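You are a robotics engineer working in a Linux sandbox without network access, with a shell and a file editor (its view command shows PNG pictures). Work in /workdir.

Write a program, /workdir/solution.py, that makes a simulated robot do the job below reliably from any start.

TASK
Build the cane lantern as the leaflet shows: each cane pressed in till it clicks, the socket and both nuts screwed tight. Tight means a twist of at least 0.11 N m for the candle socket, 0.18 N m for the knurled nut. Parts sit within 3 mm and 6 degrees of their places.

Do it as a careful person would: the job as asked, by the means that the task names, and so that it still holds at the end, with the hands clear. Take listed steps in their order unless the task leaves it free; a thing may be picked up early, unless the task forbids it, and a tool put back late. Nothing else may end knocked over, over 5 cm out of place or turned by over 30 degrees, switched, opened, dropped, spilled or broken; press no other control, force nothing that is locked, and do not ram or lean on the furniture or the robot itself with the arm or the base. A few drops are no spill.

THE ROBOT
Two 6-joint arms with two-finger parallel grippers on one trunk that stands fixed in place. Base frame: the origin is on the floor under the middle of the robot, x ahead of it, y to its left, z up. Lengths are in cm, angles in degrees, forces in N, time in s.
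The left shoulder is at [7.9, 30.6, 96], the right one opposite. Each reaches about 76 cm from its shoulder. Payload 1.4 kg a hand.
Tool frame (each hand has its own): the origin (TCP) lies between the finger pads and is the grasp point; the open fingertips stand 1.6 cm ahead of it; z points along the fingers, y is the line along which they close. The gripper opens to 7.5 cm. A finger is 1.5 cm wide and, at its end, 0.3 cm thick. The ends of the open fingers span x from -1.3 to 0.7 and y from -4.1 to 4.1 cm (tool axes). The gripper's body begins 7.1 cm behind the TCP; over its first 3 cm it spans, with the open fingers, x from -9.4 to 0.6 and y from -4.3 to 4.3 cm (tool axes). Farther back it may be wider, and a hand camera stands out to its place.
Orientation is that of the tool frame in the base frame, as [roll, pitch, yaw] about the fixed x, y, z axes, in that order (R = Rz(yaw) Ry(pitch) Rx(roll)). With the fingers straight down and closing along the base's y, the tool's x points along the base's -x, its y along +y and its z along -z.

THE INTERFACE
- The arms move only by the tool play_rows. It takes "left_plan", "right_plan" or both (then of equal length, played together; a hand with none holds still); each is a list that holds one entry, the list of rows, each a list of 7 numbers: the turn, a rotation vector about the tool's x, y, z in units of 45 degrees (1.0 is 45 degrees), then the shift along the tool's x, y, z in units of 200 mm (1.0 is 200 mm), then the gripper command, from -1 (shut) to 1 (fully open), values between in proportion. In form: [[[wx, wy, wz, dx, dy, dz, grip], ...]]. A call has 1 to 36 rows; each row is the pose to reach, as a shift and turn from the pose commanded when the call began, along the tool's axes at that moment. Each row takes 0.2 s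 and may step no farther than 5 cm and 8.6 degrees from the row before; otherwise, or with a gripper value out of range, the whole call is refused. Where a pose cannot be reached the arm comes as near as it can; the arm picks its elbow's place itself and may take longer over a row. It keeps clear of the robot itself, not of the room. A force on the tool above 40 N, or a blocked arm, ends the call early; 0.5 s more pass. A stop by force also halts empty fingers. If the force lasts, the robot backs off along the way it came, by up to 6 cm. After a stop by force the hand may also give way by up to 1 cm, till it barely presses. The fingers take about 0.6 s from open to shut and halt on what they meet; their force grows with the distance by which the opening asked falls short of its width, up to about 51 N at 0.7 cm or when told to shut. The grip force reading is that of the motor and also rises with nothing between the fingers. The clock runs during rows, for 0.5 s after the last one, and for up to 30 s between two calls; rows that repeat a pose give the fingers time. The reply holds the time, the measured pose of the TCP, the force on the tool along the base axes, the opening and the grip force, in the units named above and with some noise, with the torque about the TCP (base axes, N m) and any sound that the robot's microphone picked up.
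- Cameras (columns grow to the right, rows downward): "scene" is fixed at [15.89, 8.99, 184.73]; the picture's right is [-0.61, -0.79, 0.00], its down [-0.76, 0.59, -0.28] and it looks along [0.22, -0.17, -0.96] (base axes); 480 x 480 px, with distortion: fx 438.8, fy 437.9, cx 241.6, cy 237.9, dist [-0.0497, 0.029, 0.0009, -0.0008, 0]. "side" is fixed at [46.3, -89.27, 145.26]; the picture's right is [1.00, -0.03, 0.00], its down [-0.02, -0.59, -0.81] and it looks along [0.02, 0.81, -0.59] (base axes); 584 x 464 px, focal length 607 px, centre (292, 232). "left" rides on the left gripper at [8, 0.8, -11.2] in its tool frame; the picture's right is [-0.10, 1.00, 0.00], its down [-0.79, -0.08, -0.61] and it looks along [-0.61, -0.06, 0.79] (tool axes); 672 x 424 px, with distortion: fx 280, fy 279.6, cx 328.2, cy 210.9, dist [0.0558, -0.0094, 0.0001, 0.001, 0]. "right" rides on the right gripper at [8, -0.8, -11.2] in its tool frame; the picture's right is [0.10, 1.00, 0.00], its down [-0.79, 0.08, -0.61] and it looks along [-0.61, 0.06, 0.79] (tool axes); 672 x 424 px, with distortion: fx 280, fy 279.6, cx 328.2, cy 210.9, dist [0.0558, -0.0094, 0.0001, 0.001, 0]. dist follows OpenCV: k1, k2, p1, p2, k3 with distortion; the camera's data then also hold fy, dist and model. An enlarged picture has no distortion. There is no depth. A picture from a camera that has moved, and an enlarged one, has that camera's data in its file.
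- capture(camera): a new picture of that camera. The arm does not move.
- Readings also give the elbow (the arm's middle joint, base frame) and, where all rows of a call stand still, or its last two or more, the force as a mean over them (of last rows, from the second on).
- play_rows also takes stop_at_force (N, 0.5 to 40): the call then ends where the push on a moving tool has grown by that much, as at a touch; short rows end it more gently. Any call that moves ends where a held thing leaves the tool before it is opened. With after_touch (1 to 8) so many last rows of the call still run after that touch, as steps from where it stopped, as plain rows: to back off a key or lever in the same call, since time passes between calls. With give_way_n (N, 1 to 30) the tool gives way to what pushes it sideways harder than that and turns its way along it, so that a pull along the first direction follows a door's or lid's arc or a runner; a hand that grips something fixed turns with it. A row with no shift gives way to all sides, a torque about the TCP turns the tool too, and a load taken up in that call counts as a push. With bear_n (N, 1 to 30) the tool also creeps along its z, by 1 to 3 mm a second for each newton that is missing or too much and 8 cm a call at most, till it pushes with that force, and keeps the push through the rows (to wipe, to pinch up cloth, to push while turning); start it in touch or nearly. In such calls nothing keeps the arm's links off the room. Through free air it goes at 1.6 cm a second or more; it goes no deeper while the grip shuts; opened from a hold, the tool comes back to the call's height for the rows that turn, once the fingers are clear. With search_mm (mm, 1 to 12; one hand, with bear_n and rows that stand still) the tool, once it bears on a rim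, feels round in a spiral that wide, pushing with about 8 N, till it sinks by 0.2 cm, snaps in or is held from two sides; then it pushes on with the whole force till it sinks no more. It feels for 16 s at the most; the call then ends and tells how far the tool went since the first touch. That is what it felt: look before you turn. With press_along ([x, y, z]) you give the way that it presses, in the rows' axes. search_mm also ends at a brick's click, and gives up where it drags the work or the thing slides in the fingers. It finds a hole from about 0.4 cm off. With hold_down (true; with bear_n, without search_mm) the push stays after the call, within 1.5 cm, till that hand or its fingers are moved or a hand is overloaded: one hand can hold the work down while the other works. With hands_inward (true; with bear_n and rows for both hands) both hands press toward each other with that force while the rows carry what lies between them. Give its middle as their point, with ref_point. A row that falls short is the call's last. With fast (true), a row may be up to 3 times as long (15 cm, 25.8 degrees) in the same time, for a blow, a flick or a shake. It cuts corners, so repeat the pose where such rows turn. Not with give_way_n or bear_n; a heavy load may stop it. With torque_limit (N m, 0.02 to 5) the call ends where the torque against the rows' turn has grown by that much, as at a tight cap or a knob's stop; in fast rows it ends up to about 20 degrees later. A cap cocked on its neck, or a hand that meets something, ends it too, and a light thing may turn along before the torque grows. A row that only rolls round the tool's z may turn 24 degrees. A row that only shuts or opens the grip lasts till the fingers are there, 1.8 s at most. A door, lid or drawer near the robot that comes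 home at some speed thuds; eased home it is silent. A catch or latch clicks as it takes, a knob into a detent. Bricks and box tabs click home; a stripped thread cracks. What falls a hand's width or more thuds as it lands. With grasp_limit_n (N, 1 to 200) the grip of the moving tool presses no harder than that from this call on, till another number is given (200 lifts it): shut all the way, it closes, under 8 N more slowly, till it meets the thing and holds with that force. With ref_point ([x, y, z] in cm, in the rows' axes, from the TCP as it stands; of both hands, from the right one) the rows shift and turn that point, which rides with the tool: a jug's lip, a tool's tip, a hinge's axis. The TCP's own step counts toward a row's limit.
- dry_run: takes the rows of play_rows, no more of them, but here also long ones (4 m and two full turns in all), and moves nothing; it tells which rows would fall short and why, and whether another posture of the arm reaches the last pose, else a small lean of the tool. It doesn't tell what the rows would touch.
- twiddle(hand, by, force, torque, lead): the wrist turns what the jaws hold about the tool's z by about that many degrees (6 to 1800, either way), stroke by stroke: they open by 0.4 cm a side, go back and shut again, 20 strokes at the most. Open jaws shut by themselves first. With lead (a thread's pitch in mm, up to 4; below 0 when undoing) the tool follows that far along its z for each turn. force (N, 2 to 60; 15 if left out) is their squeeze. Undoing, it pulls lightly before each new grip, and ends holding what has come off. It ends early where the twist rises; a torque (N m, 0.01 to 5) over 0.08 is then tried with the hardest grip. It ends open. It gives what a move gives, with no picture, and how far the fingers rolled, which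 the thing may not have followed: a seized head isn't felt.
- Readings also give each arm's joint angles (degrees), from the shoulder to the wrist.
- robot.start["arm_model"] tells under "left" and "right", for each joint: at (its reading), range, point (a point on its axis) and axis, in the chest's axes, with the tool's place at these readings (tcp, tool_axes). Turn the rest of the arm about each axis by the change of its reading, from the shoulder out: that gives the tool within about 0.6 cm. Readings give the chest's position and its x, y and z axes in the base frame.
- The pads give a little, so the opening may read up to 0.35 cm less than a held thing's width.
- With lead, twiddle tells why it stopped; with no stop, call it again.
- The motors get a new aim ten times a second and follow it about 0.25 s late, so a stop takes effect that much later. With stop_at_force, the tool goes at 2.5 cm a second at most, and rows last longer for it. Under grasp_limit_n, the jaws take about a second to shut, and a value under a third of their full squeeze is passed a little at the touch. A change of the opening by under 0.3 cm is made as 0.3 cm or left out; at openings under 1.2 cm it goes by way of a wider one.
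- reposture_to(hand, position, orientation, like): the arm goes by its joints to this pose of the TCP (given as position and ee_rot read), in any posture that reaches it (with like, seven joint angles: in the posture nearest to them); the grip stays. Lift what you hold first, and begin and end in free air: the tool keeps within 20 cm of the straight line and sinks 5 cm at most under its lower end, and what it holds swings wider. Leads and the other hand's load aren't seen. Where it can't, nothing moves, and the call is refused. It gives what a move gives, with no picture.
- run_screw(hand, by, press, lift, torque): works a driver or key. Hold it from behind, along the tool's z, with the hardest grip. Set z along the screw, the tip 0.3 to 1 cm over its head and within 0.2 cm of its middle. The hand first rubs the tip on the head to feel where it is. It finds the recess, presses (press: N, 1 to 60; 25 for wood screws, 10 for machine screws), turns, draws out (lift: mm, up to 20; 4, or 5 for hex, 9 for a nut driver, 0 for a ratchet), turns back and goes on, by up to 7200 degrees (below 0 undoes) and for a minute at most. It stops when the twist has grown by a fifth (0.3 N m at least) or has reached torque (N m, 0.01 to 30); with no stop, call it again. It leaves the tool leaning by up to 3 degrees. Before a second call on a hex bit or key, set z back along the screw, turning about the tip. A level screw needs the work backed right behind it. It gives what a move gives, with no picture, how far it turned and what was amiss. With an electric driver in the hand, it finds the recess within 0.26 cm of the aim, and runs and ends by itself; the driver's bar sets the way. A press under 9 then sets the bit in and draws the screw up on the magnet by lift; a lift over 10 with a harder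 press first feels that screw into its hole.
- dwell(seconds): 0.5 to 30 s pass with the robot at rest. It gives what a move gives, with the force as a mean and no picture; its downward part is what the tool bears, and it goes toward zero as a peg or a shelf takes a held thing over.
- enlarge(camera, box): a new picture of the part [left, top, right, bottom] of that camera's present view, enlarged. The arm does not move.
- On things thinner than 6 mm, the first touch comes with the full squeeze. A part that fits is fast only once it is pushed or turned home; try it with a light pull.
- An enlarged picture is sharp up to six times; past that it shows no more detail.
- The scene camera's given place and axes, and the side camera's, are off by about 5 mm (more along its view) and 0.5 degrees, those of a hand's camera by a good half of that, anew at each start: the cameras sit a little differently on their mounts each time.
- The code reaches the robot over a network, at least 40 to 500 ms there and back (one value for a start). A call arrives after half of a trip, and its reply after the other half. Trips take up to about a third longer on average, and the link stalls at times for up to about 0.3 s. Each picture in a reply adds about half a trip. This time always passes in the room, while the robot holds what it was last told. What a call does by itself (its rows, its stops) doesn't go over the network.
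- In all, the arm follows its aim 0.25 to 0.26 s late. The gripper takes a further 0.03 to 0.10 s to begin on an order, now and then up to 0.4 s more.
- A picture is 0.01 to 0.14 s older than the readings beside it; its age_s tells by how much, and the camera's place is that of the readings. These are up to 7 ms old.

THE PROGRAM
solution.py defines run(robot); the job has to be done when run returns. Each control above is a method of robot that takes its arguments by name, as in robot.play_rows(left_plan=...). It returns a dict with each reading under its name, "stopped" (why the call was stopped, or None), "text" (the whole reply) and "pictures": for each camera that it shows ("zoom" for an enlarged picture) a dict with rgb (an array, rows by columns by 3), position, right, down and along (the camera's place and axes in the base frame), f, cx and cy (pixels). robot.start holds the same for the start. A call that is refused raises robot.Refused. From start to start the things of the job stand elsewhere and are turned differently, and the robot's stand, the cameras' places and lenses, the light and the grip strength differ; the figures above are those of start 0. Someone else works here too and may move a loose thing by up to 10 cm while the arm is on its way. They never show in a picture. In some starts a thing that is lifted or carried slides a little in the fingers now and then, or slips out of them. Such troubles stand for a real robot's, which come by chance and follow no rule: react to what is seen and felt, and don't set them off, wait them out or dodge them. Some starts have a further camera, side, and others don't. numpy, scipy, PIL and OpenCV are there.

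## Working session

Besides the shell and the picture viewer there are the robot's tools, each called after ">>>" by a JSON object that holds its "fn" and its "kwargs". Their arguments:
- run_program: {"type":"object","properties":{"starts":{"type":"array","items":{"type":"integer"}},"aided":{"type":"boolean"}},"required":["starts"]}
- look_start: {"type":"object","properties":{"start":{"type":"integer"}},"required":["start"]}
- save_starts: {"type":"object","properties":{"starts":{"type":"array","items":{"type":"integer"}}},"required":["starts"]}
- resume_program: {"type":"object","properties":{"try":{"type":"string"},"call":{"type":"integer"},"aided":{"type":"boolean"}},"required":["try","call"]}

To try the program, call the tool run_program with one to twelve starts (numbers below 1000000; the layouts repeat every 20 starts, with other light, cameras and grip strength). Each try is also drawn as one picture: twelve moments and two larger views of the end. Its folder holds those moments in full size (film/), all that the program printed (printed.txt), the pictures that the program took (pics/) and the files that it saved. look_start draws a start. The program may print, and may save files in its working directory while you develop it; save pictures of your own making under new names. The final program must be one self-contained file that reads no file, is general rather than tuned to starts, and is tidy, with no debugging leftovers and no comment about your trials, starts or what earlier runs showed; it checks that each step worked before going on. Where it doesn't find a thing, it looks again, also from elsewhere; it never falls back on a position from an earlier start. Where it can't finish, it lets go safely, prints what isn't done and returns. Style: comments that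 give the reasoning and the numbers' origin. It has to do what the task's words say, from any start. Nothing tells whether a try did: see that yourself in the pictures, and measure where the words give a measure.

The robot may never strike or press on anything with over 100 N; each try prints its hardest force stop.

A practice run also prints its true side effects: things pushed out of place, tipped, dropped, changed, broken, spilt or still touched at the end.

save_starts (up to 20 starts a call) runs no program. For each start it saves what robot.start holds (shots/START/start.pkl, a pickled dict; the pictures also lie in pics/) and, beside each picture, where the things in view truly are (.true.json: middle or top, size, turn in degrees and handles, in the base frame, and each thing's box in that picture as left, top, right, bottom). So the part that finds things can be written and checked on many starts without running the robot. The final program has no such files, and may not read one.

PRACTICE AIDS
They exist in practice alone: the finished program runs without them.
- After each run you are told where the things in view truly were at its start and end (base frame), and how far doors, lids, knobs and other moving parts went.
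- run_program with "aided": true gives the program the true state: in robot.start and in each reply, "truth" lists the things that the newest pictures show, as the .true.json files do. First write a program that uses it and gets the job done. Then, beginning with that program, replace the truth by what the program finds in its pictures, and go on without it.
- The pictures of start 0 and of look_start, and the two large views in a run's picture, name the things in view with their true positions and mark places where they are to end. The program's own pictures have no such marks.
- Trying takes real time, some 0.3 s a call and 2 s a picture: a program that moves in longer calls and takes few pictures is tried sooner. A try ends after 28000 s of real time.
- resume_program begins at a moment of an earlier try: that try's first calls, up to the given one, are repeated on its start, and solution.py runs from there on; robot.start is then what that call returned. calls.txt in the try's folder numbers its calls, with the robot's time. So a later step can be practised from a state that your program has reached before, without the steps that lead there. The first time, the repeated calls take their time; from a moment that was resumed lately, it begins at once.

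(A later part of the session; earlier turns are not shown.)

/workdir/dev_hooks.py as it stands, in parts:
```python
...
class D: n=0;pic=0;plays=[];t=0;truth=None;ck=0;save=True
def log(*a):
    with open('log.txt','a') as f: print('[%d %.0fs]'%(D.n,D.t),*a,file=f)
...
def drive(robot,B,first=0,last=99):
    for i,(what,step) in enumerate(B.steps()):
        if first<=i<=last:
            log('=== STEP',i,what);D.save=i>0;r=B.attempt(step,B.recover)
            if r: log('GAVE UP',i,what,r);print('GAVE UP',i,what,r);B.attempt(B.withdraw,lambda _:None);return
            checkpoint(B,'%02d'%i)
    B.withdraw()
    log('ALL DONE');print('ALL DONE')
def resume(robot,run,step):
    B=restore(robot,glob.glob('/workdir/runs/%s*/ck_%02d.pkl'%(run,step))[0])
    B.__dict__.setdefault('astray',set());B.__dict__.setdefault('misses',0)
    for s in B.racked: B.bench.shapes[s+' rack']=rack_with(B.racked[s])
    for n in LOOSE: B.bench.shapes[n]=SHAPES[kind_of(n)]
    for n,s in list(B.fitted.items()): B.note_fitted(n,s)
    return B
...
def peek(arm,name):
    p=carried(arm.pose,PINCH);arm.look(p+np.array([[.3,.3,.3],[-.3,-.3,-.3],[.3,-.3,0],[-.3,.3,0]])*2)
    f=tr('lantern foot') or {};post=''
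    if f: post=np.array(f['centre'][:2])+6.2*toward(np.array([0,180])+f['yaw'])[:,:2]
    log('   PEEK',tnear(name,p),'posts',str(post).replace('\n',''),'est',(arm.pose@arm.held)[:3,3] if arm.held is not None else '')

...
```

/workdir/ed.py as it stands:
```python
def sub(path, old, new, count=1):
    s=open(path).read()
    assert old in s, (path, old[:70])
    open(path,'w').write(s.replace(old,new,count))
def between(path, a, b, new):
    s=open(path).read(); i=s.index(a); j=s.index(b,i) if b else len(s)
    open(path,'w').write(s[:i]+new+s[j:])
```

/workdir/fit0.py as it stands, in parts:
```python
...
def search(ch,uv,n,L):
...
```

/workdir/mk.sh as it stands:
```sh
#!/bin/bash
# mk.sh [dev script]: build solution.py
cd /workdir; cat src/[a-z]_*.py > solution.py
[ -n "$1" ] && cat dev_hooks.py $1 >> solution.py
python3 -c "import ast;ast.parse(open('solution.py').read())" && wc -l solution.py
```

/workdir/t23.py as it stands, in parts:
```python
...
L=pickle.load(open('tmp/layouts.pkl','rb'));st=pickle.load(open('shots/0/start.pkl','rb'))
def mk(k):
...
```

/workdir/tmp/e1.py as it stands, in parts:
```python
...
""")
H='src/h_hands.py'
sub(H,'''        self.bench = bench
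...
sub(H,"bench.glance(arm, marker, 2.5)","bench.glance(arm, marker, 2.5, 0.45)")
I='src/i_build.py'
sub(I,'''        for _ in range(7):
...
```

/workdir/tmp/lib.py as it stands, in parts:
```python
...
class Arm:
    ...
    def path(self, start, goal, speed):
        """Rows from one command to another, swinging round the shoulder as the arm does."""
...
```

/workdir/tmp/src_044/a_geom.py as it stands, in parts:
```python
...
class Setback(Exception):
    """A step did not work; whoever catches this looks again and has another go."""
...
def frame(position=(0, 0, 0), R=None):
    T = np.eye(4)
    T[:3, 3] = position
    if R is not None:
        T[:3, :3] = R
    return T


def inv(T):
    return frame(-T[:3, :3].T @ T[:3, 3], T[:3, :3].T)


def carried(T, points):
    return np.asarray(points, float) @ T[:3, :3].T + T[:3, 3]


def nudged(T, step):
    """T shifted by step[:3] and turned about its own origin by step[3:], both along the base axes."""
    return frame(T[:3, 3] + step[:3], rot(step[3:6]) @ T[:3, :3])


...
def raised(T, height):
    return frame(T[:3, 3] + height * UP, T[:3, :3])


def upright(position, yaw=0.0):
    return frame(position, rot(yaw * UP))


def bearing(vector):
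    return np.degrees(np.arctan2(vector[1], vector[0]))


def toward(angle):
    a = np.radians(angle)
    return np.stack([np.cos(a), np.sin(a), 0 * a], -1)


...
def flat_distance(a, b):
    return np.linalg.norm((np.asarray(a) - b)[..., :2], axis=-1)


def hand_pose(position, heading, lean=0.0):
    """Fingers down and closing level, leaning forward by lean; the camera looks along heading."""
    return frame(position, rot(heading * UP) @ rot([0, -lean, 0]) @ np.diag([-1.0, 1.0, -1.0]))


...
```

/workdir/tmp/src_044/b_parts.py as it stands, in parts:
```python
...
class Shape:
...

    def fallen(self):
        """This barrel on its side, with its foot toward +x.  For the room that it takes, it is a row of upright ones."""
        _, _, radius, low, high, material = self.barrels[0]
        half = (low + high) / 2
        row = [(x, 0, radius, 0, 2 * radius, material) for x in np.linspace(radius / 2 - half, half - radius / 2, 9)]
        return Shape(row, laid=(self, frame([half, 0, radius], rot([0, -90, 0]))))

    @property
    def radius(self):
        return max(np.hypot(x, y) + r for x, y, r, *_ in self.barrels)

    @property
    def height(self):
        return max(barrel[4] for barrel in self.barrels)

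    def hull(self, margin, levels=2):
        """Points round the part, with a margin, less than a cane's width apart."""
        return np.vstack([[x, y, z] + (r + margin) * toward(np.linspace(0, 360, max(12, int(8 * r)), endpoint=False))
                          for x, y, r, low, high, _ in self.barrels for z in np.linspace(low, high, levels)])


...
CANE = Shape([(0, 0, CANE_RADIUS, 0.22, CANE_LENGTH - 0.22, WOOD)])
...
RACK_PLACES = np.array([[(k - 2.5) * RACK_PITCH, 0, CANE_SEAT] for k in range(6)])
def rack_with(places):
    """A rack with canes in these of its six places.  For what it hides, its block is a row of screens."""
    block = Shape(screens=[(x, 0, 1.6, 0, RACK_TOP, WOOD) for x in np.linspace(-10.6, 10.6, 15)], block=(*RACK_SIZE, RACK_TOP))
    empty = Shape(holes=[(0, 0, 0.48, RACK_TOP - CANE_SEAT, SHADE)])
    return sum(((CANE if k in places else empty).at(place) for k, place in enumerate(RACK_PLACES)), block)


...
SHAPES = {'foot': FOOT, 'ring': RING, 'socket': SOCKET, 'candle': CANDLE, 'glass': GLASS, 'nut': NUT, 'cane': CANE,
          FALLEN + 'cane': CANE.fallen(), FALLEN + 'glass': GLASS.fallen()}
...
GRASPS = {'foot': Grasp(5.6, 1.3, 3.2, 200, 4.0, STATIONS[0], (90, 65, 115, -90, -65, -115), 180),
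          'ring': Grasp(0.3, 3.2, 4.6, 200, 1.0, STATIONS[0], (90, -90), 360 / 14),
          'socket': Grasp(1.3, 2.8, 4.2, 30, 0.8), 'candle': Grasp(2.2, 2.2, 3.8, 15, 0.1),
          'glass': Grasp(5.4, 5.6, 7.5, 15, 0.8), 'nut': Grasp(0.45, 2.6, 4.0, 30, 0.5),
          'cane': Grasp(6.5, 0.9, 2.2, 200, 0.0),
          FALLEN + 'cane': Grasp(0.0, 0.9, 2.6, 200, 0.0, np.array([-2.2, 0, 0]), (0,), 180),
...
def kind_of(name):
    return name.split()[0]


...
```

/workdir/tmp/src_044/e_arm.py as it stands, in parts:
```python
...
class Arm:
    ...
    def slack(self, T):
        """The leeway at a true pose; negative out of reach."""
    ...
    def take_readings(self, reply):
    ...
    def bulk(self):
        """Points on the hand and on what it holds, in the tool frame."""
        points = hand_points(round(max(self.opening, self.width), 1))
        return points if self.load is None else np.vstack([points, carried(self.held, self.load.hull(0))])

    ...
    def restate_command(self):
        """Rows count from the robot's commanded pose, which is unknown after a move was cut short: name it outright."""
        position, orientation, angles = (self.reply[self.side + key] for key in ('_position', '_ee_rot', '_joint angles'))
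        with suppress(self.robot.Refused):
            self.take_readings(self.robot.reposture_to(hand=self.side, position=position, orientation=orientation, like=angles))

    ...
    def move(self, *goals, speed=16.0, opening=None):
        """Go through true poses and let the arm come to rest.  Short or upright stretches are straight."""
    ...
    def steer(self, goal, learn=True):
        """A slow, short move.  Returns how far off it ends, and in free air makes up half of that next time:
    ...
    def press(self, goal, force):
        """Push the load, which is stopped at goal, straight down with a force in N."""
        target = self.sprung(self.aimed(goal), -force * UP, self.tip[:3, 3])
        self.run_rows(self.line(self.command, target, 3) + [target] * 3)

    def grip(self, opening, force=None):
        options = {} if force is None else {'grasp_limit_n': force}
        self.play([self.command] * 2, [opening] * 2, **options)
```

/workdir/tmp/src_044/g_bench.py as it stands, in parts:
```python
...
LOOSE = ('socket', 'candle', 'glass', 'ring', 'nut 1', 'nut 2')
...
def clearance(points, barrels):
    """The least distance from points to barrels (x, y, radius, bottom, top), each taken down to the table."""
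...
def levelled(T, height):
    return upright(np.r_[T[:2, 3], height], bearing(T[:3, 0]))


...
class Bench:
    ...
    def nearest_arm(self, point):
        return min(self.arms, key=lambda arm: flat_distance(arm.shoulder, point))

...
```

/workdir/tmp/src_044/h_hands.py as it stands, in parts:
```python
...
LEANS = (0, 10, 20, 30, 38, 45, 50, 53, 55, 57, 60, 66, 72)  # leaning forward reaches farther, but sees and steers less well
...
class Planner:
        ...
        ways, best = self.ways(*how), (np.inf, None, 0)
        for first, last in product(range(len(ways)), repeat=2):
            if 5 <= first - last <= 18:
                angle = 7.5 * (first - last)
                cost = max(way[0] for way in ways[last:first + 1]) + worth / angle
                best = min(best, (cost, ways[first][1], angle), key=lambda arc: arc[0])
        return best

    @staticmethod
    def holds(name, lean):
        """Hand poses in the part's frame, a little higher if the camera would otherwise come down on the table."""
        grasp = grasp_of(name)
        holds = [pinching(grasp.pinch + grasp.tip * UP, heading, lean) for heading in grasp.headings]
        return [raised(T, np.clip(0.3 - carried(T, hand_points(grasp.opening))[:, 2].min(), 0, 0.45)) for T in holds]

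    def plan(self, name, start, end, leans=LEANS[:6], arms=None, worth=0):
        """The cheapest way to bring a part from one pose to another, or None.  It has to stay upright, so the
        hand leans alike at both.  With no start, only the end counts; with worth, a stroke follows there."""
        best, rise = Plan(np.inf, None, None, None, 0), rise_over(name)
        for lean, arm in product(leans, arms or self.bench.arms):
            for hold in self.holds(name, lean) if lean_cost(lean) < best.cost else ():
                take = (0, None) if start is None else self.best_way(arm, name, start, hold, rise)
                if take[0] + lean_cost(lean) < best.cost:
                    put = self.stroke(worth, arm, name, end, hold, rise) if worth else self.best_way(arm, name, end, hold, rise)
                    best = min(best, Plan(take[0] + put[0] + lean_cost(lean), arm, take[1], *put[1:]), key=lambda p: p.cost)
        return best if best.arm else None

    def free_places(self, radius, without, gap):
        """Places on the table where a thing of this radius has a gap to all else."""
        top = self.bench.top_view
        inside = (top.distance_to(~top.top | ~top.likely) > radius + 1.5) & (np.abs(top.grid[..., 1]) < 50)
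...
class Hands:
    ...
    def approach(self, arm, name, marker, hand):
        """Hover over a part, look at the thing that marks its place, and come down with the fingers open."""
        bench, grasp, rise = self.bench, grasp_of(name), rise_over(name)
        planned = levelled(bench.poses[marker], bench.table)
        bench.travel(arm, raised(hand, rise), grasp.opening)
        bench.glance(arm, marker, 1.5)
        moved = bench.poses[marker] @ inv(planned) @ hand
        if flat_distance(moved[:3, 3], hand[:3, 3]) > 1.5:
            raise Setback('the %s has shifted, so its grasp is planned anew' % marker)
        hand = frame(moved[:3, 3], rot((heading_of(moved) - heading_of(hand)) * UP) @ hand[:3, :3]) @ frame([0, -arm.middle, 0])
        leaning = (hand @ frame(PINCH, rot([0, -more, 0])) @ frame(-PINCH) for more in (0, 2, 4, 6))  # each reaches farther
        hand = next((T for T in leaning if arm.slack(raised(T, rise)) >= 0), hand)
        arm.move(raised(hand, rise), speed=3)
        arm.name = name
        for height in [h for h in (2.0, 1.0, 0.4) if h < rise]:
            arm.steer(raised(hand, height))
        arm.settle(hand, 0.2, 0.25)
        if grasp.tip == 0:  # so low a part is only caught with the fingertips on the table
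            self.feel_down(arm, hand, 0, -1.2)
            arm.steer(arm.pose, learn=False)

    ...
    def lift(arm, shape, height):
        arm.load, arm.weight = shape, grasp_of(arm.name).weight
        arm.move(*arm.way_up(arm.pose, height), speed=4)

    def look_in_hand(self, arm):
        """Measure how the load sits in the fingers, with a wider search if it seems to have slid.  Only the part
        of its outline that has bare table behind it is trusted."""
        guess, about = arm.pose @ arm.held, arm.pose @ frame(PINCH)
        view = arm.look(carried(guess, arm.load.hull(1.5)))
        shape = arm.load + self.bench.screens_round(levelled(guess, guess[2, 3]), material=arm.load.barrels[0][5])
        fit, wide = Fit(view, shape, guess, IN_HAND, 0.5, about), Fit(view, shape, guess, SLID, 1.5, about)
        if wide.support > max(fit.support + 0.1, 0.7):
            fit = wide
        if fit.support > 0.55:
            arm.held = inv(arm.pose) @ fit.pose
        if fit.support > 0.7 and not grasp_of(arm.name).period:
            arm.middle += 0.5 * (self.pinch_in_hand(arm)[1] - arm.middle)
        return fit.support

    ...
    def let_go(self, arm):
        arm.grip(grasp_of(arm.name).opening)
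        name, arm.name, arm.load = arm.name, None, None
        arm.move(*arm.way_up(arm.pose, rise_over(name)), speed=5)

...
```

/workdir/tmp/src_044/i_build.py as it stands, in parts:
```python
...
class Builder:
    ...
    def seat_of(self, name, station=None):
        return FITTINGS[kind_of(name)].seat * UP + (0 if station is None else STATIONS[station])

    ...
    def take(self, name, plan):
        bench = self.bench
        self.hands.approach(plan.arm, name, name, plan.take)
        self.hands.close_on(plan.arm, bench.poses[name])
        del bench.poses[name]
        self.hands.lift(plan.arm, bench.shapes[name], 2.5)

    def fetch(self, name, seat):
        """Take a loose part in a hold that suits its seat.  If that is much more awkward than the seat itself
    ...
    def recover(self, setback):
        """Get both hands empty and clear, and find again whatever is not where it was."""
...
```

```bash
cd /workdir; cat > tmp/e2.py <<'EOF'
import sys; sys.path.insert(0,'/workdir')
from ed import *
P='src/b_parts.py'
sub(P,'''    @property
    def radius(self):
        return max(np.hypot(x, y) + r for x, y, r, *_ in self.barrels)
''','''    @property
    def solids(self):
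        return self.barrels or self.screens  # an empty rack has only its block

    @property
    def radius(self):
        return max(np.hypot(x, y) + r for x, y, r, *_ in self.solids)
''')
sub(P,"return max(barrel[4] for barrel in self.barrels)","return max(barrel[4] for barrel in self.solids)")
sub(P,"for x, y, r, low, high, _ in self.barrels for z in","for x, y, r, low, high, _ in self.solids for z in")
H='src/h_hands.py'
between(H,"    @staticmethod\n    def snap_in","    @staticmethod\n    def turn",'''    @staticmethod
    def snap_in(arm, goal):
        """Press a cane home.  Its click comes at 13 to 18 N if it stands straight; let go, it rights itself in its hole."""
        for forces in ((9, 13, 16, 19), (13, 16, 19, 23), (16, 23, 28)):
            for force in forces:
                if 'snap' not in arm.heard:
                    arm.press(goal, force)
            arm.steer(goal, learn=False)
            if 'snap' in arm.heard:
                return True
            arm.grip(GRASPS['cane'].opening)
            arm.grip(0)
        return False

''')
sub(H,'''        hand = next((T for T in leaning if arm.slack(raised(T, rise)) >= 0), hand)
''','''        hand = max(leaning, key=lambda T: min(arm.slack(raised(T, rise)), 0))
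        if arm.slack(raised(hand, rise)) < -3:
            raise Setback('the %s is too far off for this grasp' % name)
''')
sub(H,'''    def look_in_hand(self, arm):''','''    def draw_in(self, arm):
        """Bring a load from far out as near as there is room before it goes higher, so that it is in reach if it drops."""
        way, barrels = [arm.pose], self.bench.barrels()
        while flat_distance(way[-1][:3, 3], arm.shoulder) > 58 and clearance(carried(way[-1], arm.bulk()), barrels) > 1.5:
            way.append(nudged(way[-1], np.r_[toward(bearing(arm.shoulder - way[-1][:3, 3])), 0, 0, 0]))
        if len(way) > 3:
            arm.move(way[-2], speed=8)

    def look_in_hand(self, arm):''')
sub('src/i_build.py','''        self.hands.lift(plan.arm, bench.shapes[name], 2.5)
''','''        self.hands.lift(plan.arm, bench.shapes[name], 2.5)
        self.hands.draw_in(plan.arm)
''')
EOF
python3 tmp/e2.py; cat > x19.py <<'EOF'
@dev_run
def run(robot):
    B=resume(robot,'044_start114',10);drive(robot,B,11,11)
EOF
bash mk.sh x19.py
```

```text
2259 solution.py
```

>>> {"fn": "resume_program", "kwargs": {"try": "044_start114", "call": 582, "aided": true}}

```text
start 114: the program ran to its end; ended at 1011 s after 72 calls; force stops 0; side effects: none; picture: runs/045_start114/film.png
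truly, at the start (base frame, cm): lantern foot middle [53.4, -9.3, 79.0], turned 103.0 degrees; short candle middle [48.7, -26.8, 75.9], turned -82.0 degrees; lantern glass middle [73.1, -5.5, 77.8], turned -49.0 degrees; lantern ring middle [50.4, 10.2, 74.7], turned -85.0 degrees; candle socket middle [45.9, -49.7, 75.5], turned 99.0 degrees; lantern cane middle [44.5, 23.0, 78.7], turned -90.0 degrees; lantern cane middle [48.3, 23.0, 78.7], turned -90.0 degrees; lantern cane middle [52.1, 23.0, 78.7], turned -90.0 degrees; lantern cane middle [55.9, 23.0, 78.7], turned -90.0 degrees; lantern cane middle [59.7, 23.0, 78.7], turned -90.0 degrees; lantern cane middle [63.5, 23.0, 78.7], turned -90.0 degrees; lantern cane middle [44.5, -39.0, 78.7], turned -90.0 degrees; lantern cane middle [48.3, -39.0, 78.7], turned -90.0 degrees; lantern cane middle [52.1, -39.0, 78.7], turned -90.0 degrees; lantern cane middle [55.9, -39.0, 78.7], turned -90.0 degrees; lantern cane middle [59.7, -39.0, 78.7], turned -90.0 degrees
truly, at the end (base frame, cm): lantern foot middle [43.4, -10.2, 79.0], turned 43.0 degrees; short candle middle [43.4, -10.2, 79.2], turned -44.0 degrees; lantern glass middle [43.3, -10.2, 79.6], turned -3.0 degrees; lantern ring middle [50.4, 10.2, 74.7], turned -85.0 degrees; candle socket middle [43.4, -10.2, 77.3], turned 107.0 degrees; lantern cane middle [44.5, 23.0, 78.7], turned -90.0 degrees; lantern cane middle [48.3, 23.0, 78.7], turned -90.0 degrees; lantern cane middle [52.1, 23.0, 78.7], turned -90.0 degrees; lantern cane middle [55.9, 23.0, 78.7], turned -90.0 degrees; lantern cane middle [59.7, 23.0, 78.7], turned -90.0 degrees; lantern cane middle [63.5, 23.0, 78.7], turned -90.0 degrees; lantern cane middle [49.3, -8.3, 78.7], turned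 -55.0 degrees; lantern cane middle [49.5, -11.1, 78.7], turned -30.0 degrees; lantern cane middle [48.5, -13.7, 78.7], turned 34.0 degrees; lantern cane middle [46.5, -15.5, 78.7], turned -17.0 degrees; lantern cane middle [43.9, -16.4, 78.7], turned -10.0 degrees
ALL DONE
```

```bash
cd /workdir; L=$(ls -d runs/045*)/log.txt; grep -E "STEP|SETBACK|approach>|lower_into|Error|DONE|reach|press (9|[12][0-9])|snap|sink|grip|look_in" $L | cut -c1-180
```

```text
[582 0s] === STEP 11 cane 6
[582 0s] approach> right cane 8 [ 64.15 -37.69  82.81] heading -6 lean 38
[591 926s]   grip (0, 200) width 0.76
[592 928s] lower_into> right cane 8 [ 41.76 -15.61  82.81] heading 60 lean 38
[595 934s]   look_in_hand cane 8 sup 0.99 [ 51.19 -21.1   77.07] yaw 67.1 tilt 0.3 pinch [ 0.37 -0.01  1.56] mid -0.00 TRUE [46.5, -15.6] z[74.6, 82.8] yaw -17.0 tilt 0
[606 947s]   sink cane 8 1.51
[616 959s]   sink cane 8 1.51
[626 971s]   sink cane 8 1.48
[636 983s]   sink cane 8 1.52
[648 998s]   sink cane 8 0.40
[648 998s]   lower_into height 0.40
[649 1000s]    play_rows {'heard': 'snap'}
[649 1000s]   press 9 z 74.47 miss [ 0.02 -0.12  0.24 -0.05 -0.23 -0.09] F [-1.6, -0.8, 12.5]
[651 1004s]   grip (2.2,) width 2.16
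[654 1011s] ALL DONE
```

```bash
cd /workdir; cat > x20.py <<'EOF'
def setup(robot):
    B=resume(robot,'044_start114',10);a=B.arms[0];b=B.bench;D.n=645
    a.take_readings(robot.start);a.opening=0;a.command=a.read.copy();a.restate_command()
    b.poses['foot']=upright([44.26,-9.15,73.88],44.8);b.shapes['right rack']=rack_with([])
    seat=B.seat_of('cane',8);a.name,a.load='cane 8',CANE
    a.held=inv(a.pose)@b.poses['foot']@frame(seat+np.array([0,0,.3]))
    place=levelled(b.poses['right rack'],b.table)@frame(RACK_PLACES[5])
    a.origin=(hand_pose([64.15,-37.69,82.81],-6,38),place)
    return B,a
@dev_run
def run(robot):
    B,a=setup(robot);a.heard=''
    goal=raised(a.pose,-0.2);a.steer(goal,learn=False);peek(a,'cane')
    a.grip(2.2);peek(a,'cane');a.grip(0)
    print('clicked',B.hands.snap_in(a,goal));B.hands.let_go(a)
EOF
bash mk.sh x20.py
```

```text
2271 solution.py
```

>>> {"fn": "resume_program", "kwargs": {"try": "044_start114", "call": 645, "aided": true}}

```text
start 114: the program ran to its end; ended at 1010 s after 10 calls; force stops 0; side effects: none; picture: runs/046_start114/film.png
truly, at the start (base frame, cm): lantern foot middle [53.4, -9.3, 79.0], turned 103.0 degrees; short candle middle [48.7, -26.8, 75.9], turned -82.0 degrees; lantern glass middle [73.1, -5.5, 77.8], turned -49.0 degrees; lantern ring middle [50.4, 10.2, 74.7], turned -85.0 degrees; candle socket middle [45.9, -49.7, 75.5], turned 99.0 degrees; lantern cane middle [44.5, 23.0, 78.7], turned -90.0 degrees; lantern cane middle [48.3, 23.0, 78.7], turned -90.0 degrees; lantern cane middle [52.1, 23.0, 78.7], turned -90.0 degrees; lantern cane middle [55.9, 23.0, 78.7], turned -90.0 degrees; lantern cane middle [59.7, 23.0, 78.7], turned -90.0 degrees; lantern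 cane middle [63.5, 23.0, 78.7], turned -90.0 degrees; lantern cane middle [44.5, -39.0, 78.7], turned -90.0 degrees; lantern cane middle [48.3, -39.0, 78.7], turned -90.0 degrees; lantern cane middle [52.1, -39.0, 78.7], turned -90.0 degrees; lantern cane middle [55.9, -39.0, 78.7], turned -90.0 degrees; lantern cane middle [59.7, -39.0, 78.7], turned -90.0 degrees
truly, at the end (base frame, cm): lantern foot middle [43.4, -10.2, 79.0], turned 43.0 degrees; short candle middle [43.4, -10.1, 79.2], turned -44.0 degrees; lantern glass middle [43.4, -10.2, 79.6], turned -3.0 degrees; lantern ring middle [50.4, 10.2, 74.7], turned -85.0 degrees; candle socket middle [43.4, -10.2, 77.3], turned 107.0 degrees; lantern cane middle [44.5, 23.0, 78.7], turned -90.0 degrees; lantern cane middle [48.3, 23.0, 78.7], turned -90.0 degrees; lantern cane middle [52.1, 23.0, 78.7], turned -90.0 degrees; lantern cane middle [55.9, 23.0, 78.7], turned -90.0 degrees; lantern cane middle [59.7, 23.0, 78.7], turned -90.0 degrees; lantern cane middle [63.5, 23.0, 78.7], turned -90.0 degrees; lantern cane middle [49.3, -8.3, 78.7], turned -55.0 degrees; lantern cane middle [49.5, -11.1, 78.7], turned -30.0 degrees; lantern cane middle [48.5, -13.6, 78.7], turned 34.0 degrees; lantern cane middle [46.5, -15.5, 78.7], turned -17.0 degrees; lantern cane middle [43.9, -16.4, 78.7], turned -9.0 degrees
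clicked True
```

```bash
cd /workdir; L=$(ls -d runs/046*)/log.txt; cut -c1-200 $L
```

```text
[647 1003s]   steer z 74.58 miss [ 0.03 -0.03  0.2  -0.    0.   -0.  ]
[648 1003s]    PEEK TRUE [43.9, -16.4] z[74.6, 82.8] yaw -10.0 tilt 0 posts [[ 47.93  -5.97] [ 38.87 -14.43]] est [ 42.22 -15.03  74.78]
[649 1004s]   grip (2.2,) width 2.16
[650 1004s]    PEEK TRUE [43.9, -16.4] z[74.6, 82.8] yaw -10.0 tilt 0 posts [[ 47.93  -5.97] [ 38.87 -14.43]] est [ 42.28 -15.    74.55]
[651 1006s]    play_rows {'heard': 'snap'}
[651 1006s]   grip (0,) width 0.76
[652 1007s]   steer z 74.58 miss [ 0.06 -0.   -0.03  0.11  0.03  0.07]
[653 1008s]   grip (2.2,) width 2.16
[655 1010s]   after cane 8 TRUE [43.9, -16.4] z[74.6, 82.8] yaw -9.0 tilt 0 TRUE [43.4, -10.2] z[74.0, 84.0] yaw 43.0 tilt 0
```

```bash
cd /workdir; python3 - <<'EOF'
s=open('x20.py').read().split('@dev_run')[0]
s+='''@dev_run
def run(robot):
    B,a=setup(robot);B.racked['right']=[5]
    B.recover(Setback('x'));drive(robot,B,11,11)
'''
open('x21.py','w').write(s)
EOF
bash mk.sh x21.py; cat > t48.py <<'EOF'
exec(open('t23.py').read().split("for k in map")[0])
rng=np.random.default_rng(int(sys.argv[1]))
for k in map(int,sys.argv[1:]):
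    B,out=mk(k);b=B.bench;res=[]
    for n in LOOSE:
        if n=='ring': continue
        T0=b.poses[n].copy();r=SHAPES[kind_of(n)].radius
        free=B.planner.free_places(r,[n],1.5);d=flat_distance(free,T0[:3,3]);free=free[(d>4)&(d<10)]
        for p in free[rng.permutation(len(free))[:3]]:
            b.poses[n]=upright(p)
            if not B.planner.plan(n,None,b.poses[n],LEANS):
                o=b.others;b.others=[];ok=B.planner.plan(n,None,b.poses[n],LEANS);b.others=o
                br=b.barrels([n]);gap=(flat_distance(br[:,:3],p)-br[:,2]).min()-r
                res.append('%s(%.0f,%.0f) far%.0f gap%.1f %s'%(n,*p[:2],flat_distance(p,b.nearest_arm(p).shoulder),gap,'OTHERS' if ok else ''))
        b.poses[n]=T0
    print(k,res,flush=True)
EOF
(timeout 560 python3 t48.py 0 1 2 3 4 5 6 7 8 9 > tmp/p1.txt 2>&1 &  timeout 560 python3 t48.py 10 11 12 13 14 15 16 17 18 19 > tmp/p2.txt 2>&1; wait); cat tmp/p1.txt tmp/p2.txt; python3 - <<'EOF'
import glob,re
for d in sorted(glob.glob('/workdir/runs/0[2-4]*_start*')):
    try: L=open(d+'/log.txt').read().split('\n')
    except: continue
    for i,l in enumerate(L):
        m=re.search(r"SETBACK Lost\('the (nut \d|socket|candle|glass|ring|foot)",l)
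        if m:
            p=next((x for x in L[i:0:-1] if 'spot '+m[1] in x),'');f=next((x for x in L[i:i+40] if 'spot '+m[1] in x),'')
            g=lambda x:re.search(r'\[ ?([-\d.]+) +([-\d.]+) ',x.split('spot')[1]).groups() if x else None
            print(d[-11:],m[1],g(p),g(f))
EOF
```

```text
2269 solution.py
0 []
1 []
2 []
3 []
4 []
5 []
6 []
7 []
8 []
9 []
10 []
11 []
12 []
13 []
14 []
15 ['nut 2(80,34) far74 gap9.0 ']
16 ['nut 2(69,20) far63 gap1.7 ']
17 []
18 []
19 []
031_start22 glass ('79.01', '-23.43') ('78.91', '-23.27')
031_start22 glass ('78.91', '-23.27') ('78.91', '-23.32')
031_start22 glass ('78.91', '-23.32') ('78.94', '-23.41')
031_start22 glass ('78.94', '-23.41') ('78.84', '-23.3')
031_start34 glass ('74.12', '-3.77') ('73.87', '-3.96')
031_start36 socket ('41.36', '-24.61') ('41.46', '-32.3')
032_start32 candle ('49.89', '-25.85') ('43.48', '-24.02')
032_start35 foot ('40.17', '-7.05') None
032_start35 foot ('40.17', '-7.05') None
032_start35 foot ('40.17', '-7.05') None
032_start35 foot ('40.17', '-7.05') None
032_start37 nut 2 ('65.72', '-9.36') ('64.42', '-2.59')
032_start43 socket ('30.62', '-22.74') None
032_start43 socket ('30.62', '-22.74') None
032_start43 socket ('30.62', '-22.74') None
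032_start54 nut 2 ('47.85', '34.75') None
032_start54 nut 2 ('47.85', '34.75') None
032_start54 nut 2 ('47.85', '34.75') None
036_start61 foot ('39.07', '-0.62') ('39.03', '-0.56')
036_start61 foot ('39.03', '-0.56') ('39.04', '-0.56')
036_start61 foot ('39.04', '-0.56') ('39.03', '-0.56')
036_start61 foot ('39.03', '-0.56') ('39.03', '-0.59')
036_start63 foot ('35.56', '5.54') ('35.72', '5.73')
036_start63 foot ('35.72', '5.73') ('35.68', '5.7')
036_start66 glass ('40.09', '-43.63') ('41.53', '-50.46')
036_start75 nut 1 ('61.09', '27.62') None
036_start75 nut 2 None None
036_start75 nut 2 None None
036_start77 foot ('41.83', '4.33') None
036_start77 foot ('41.83', '4.33') None
036_start77 foot ('41.83', '4.33') None
036_start77 foot ('41.83', '4.33') None
036_start78 foot ('44.16', '-2.12') ('44.13', '-2.45')
036_start78 nut 1 ('75.3', '33.76') ('58.91', '32.1')
040_start83 foot ('35.38', '5.82') ('35.52', '5.78')
040_start85 glass ('47.39', '-12.31') ('40.94', '-7.75')
040_start85 foot ('38.46', '-7.13') ('38.66', '-7.21')
040_start87 candle ('42.03', '-10.41') ('47.08', '-9.54')
040_start97 foot ('43.22', '3.66') ('43.19', '3.75')
040_start97 foot ('43.19', '3.75') ('43.21', '3.76')
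040_start97 foot ('43.21', '3.76') ('43.21', '3.73')
44_start106 nut 1 ('35.22', '3.18') None
```

>>> {"fn": "resume_program", "kwargs": {"try": "044_start114", "call": 645, "aided": true}}

```text
start 114: the program ran to its end; ended at 1098 s after 63 calls; force stops 0; side effects: none; picture: runs/047_start114/film.png
truly, at the start (base frame, cm): lantern foot middle [53.4, -9.3, 79.0], turned 103.0 degrees; short candle middle [48.7, -26.8, 75.9], turned -82.0 degrees; lantern glass middle [73.1, -5.5, 77.8], turned -49.0 degrees; lantern ring middle [50.4, 10.2, 74.7], turned -85.0 degrees; candle socket middle [45.9, -49.7, 75.5], turned 99.0 degrees; lantern cane middle [44.5, 23.0, 78.7], turned -90.0 degrees; lantern cane middle [48.3, 23.0, 78.7], turned -90.0 degrees; lantern cane middle [52.1, 23.0, 78.7], turned -90.0 degrees; lantern cane middle [55.9, 23.0, 78.7], turned -90.0 degrees; lantern cane middle [59.7, 23.0, 78.7], turned -90.0 degrees; lantern cane middle [63.5, 23.0, 78.7], turned -90.0 degrees; lantern cane middle [44.5, -39.0, 78.7], turned -90.0 degrees; lantern cane middle [48.3, -39.0, 78.7], turned -90.0 degrees; lantern cane middle [52.1, -39.0, 78.7], turned -90.0 degrees; lantern cane middle [55.9, -39.0, 78.7], turned -90.0 degrees; lantern cane middle [59.7, -39.0, 78.7], turned -90.0 degrees
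truly, at the end (base frame, cm): lantern foot middle [43.3, -10.2, 79.0], turned 43.0 degrees; short candle middle [43.3, -10.1, 79.2], turned -45.0 degrees; lantern glass middle [43.3, -10.2, 79.6], turned -4.0 degrees; lantern ring middle [50.4, 10.2, 74.7], turned -85.0 degrees; candle socket middle [43.3, -10.2, 77.3], turned 106.0 degrees; lantern cane middle [44.5, 23.0, 78.7], turned -90.0 degrees; lantern cane middle [48.3, 23.0, 78.7], turned -90.0 degrees; lantern cane middle [52.1, 23.0, 78.7], turned -90.0 degrees; lantern cane middle [55.9, 23.0, 78.7], turned -90.0 degrees; lantern cane middle [59.7, 23.0, 78.7], turned -90.0 degrees; lantern cane middle [63.5, 23.0, 78.7], turned -90.0 degrees; lantern cane middle [49.3, -8.4, 78.7], turned -56.0 degrees; lantern cane middle [49.5, -11.1, 78.7], turned -31.0 degrees; lantern cane middle [48.4, -13.7, 78.7], turned 33.0 degrees; lantern cane middle [46.4, -15.6, 78.7], turned -18.0 degrees; lantern cane middle [43.8, -16.4, 78.7], turned -10.0 degrees
ALL DONE
```

```bash
cd /workdir; L=$(ls -d runs/047*)/log.txt; grep -E "STEP|SETBACK|approach>|lower_into|Error|DONE|reach|press (9|[12][0-9])|snap|sink|grip|look_in|spot|File" $L | cut -c1-150
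```

```text
[646 1002s] recover> SETBACK Setback('x') [('right', 'cane 8', 0.76, None), ('left', None, 7.5, None)] 
[647 1003s]   grip (0,) width 0.76
[647 1003s] lower_into> right cane 8 [ 64.15 -37.69  82.81] heading -6 lean 38
[650 1010s]   look_in_hand cane 8 sup 0.97 [ 40.8  -25.68  76.89] yaw -20.9 tilt 0.8 pinch [ 0.8  -0.04  1.44] mid -0.02 TRUE [43.8, -16.4] z[74.6, 82
[651 1010s]   spot right rack [ 55.73 -38.    73.85] yaw 1.7 tilt 0.4 
[654 1018s]   spot right rack [ 57.6  -38.33  74.64] yaw 1.4 tilt 0.1 
[657 1020s]   spot right rack [ 55.04 -38.12  73.61] yaw 1.8 tilt 0.1 
[668 1035s]   sink cane 8 0.03
[668 1035s]   lower_into height 0.03
[670 1038s]   grip (2.2,) width 2.16
[673 1044s]   spot foot [44.17 -9.18 74.13] yaw 45.3 tilt 0.1 TRUE [43.3, -10.2] z[74.0, 84.0] yaw 43.0 tilt 0
[673 1044s] === STEP 11 cane 6
[673 1044s] approach> right cane 8 [ 64.03 -37.77  82.86] heading -6 lean 30
[676 1052s]   spot right rack [ 55.32 -38.    73.78] yaw 2.1 tilt 0.2 
[682 1059s]   grip (0, 200) width 0.76
[683 1061s] lower_into> right cane 8 [ 41.9  -15.47  82.86] heading 60 lean 30
[686 1066s]   look_in_hand cane 8 sup 1.00 [ 51.14 -21.11  77.18] yaw 67.8 tilt 1.1 pinch [ 0.36 -0.01  1.82] mid -0.01 TRUE [46.4, -15.6] z[74.6, 82.
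[687 1066s]   spot foot [43.93 -9.22 73.82] yaw 44.7 tilt 0.2 TRUE [43.3, -10.2] z[74.0, 84.0] yaw 43.0 tilt 0
[690 1072s]   spot foot [44.19 -9.09 73.92] yaw 44.4 tilt 0.2 TRUE [43.3, -10.2] z[74.0, 84.0] yaw 43.0 tilt 0
[693 1074s]   spot foot [44.16 -9.15 73.94] yaw 44.4 tilt 0.2 TRUE [43.3, -10.2] z[74.0, 84.0] yaw 43.0 tilt 0
[701 1083s]   sink cane 8 0.30
[701 1083s]   lower_into height 0.30
[702 1085s]   press 9 z 74.56 miss [-0.14 -0.18  0.27 -0.44  0.29 -0.42] F [-1.3, -1.6, 12.7]
[703 1087s]    play_rows {'heard': 'snap'}
[703 1087s]   press 13 z 74.56 miss [-0.13 -0.23  0.13 -0.4   0.36 -0.47] F [-3.1, -0.7, 16.1]
[705 1090s]   grip (2.2,) width 2.16
[708 1098s] ALL DONE
```

```bash
cd /workdir && cat mk.sh && wc -l src/*.py && ls | head -100
```

```text
#!/bin/bash
# mk.sh [dev script]: build solution.py
cd /workdir; cat src/[a-z]_*.py > solution.py
[ -n "$1" ] && cat dev_hooks.py $1 >> solution.py
python3 -c "import ast;ast.parse(open('solution.py').read())" && wc -l solution.py
   111 src/a_geom.py
   132 src/b_parts.py
    81 src/c_view.py
   158 src/d_fit.py
   305 src/e_arm.py
   177 src/f_survey.py
   368 src/g_bench.py
   355 src/h_hands.py
   412 src/i_build.py
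  2099 total
bot.py
cam.py
dev_hooks.py
dev_tiles.py
ed.py
exp1.py
exp2.py
exp3.py
exp4.py
exp5.py
fit0.py
fit1.py
kin.py
lib.py
meas.py
mk.sh
mont.py
pics
runs
sb.sh
shots
solution.py
src
start0
t1.py
t10.py
t11.py
t12.py
t13.py
t14.py
t15.py
t16.py
t17.py
t18.py
t19.py
t2.py
t20.py
t21.py
t22.py
t23.py
t24.py
t25.py
t26.py
t27.py
t28.py
t29.py
t3.py
t30.py
t31.py
t32.py
t33.py
t34.py
t35.py
t36.py
t37.py
t38.py
t39.py
t4.py
t40.py
t41.py
t42.py
t43.py
t44.py
t45.py
t46.py
t47.py
t48.py
t5.py
t6.py
t7.py
t8.py
t9.py
tmp
x1.py
x10.py
x11.py
x12.py
x13.py
x14.py
x15.py
x16.py
x17.py
x18.py
x19.py
x2.py
x20.py
x21.py
x3.py
x4.py
x5.py
x6.py
x7.py
x8.py
x9.py
```

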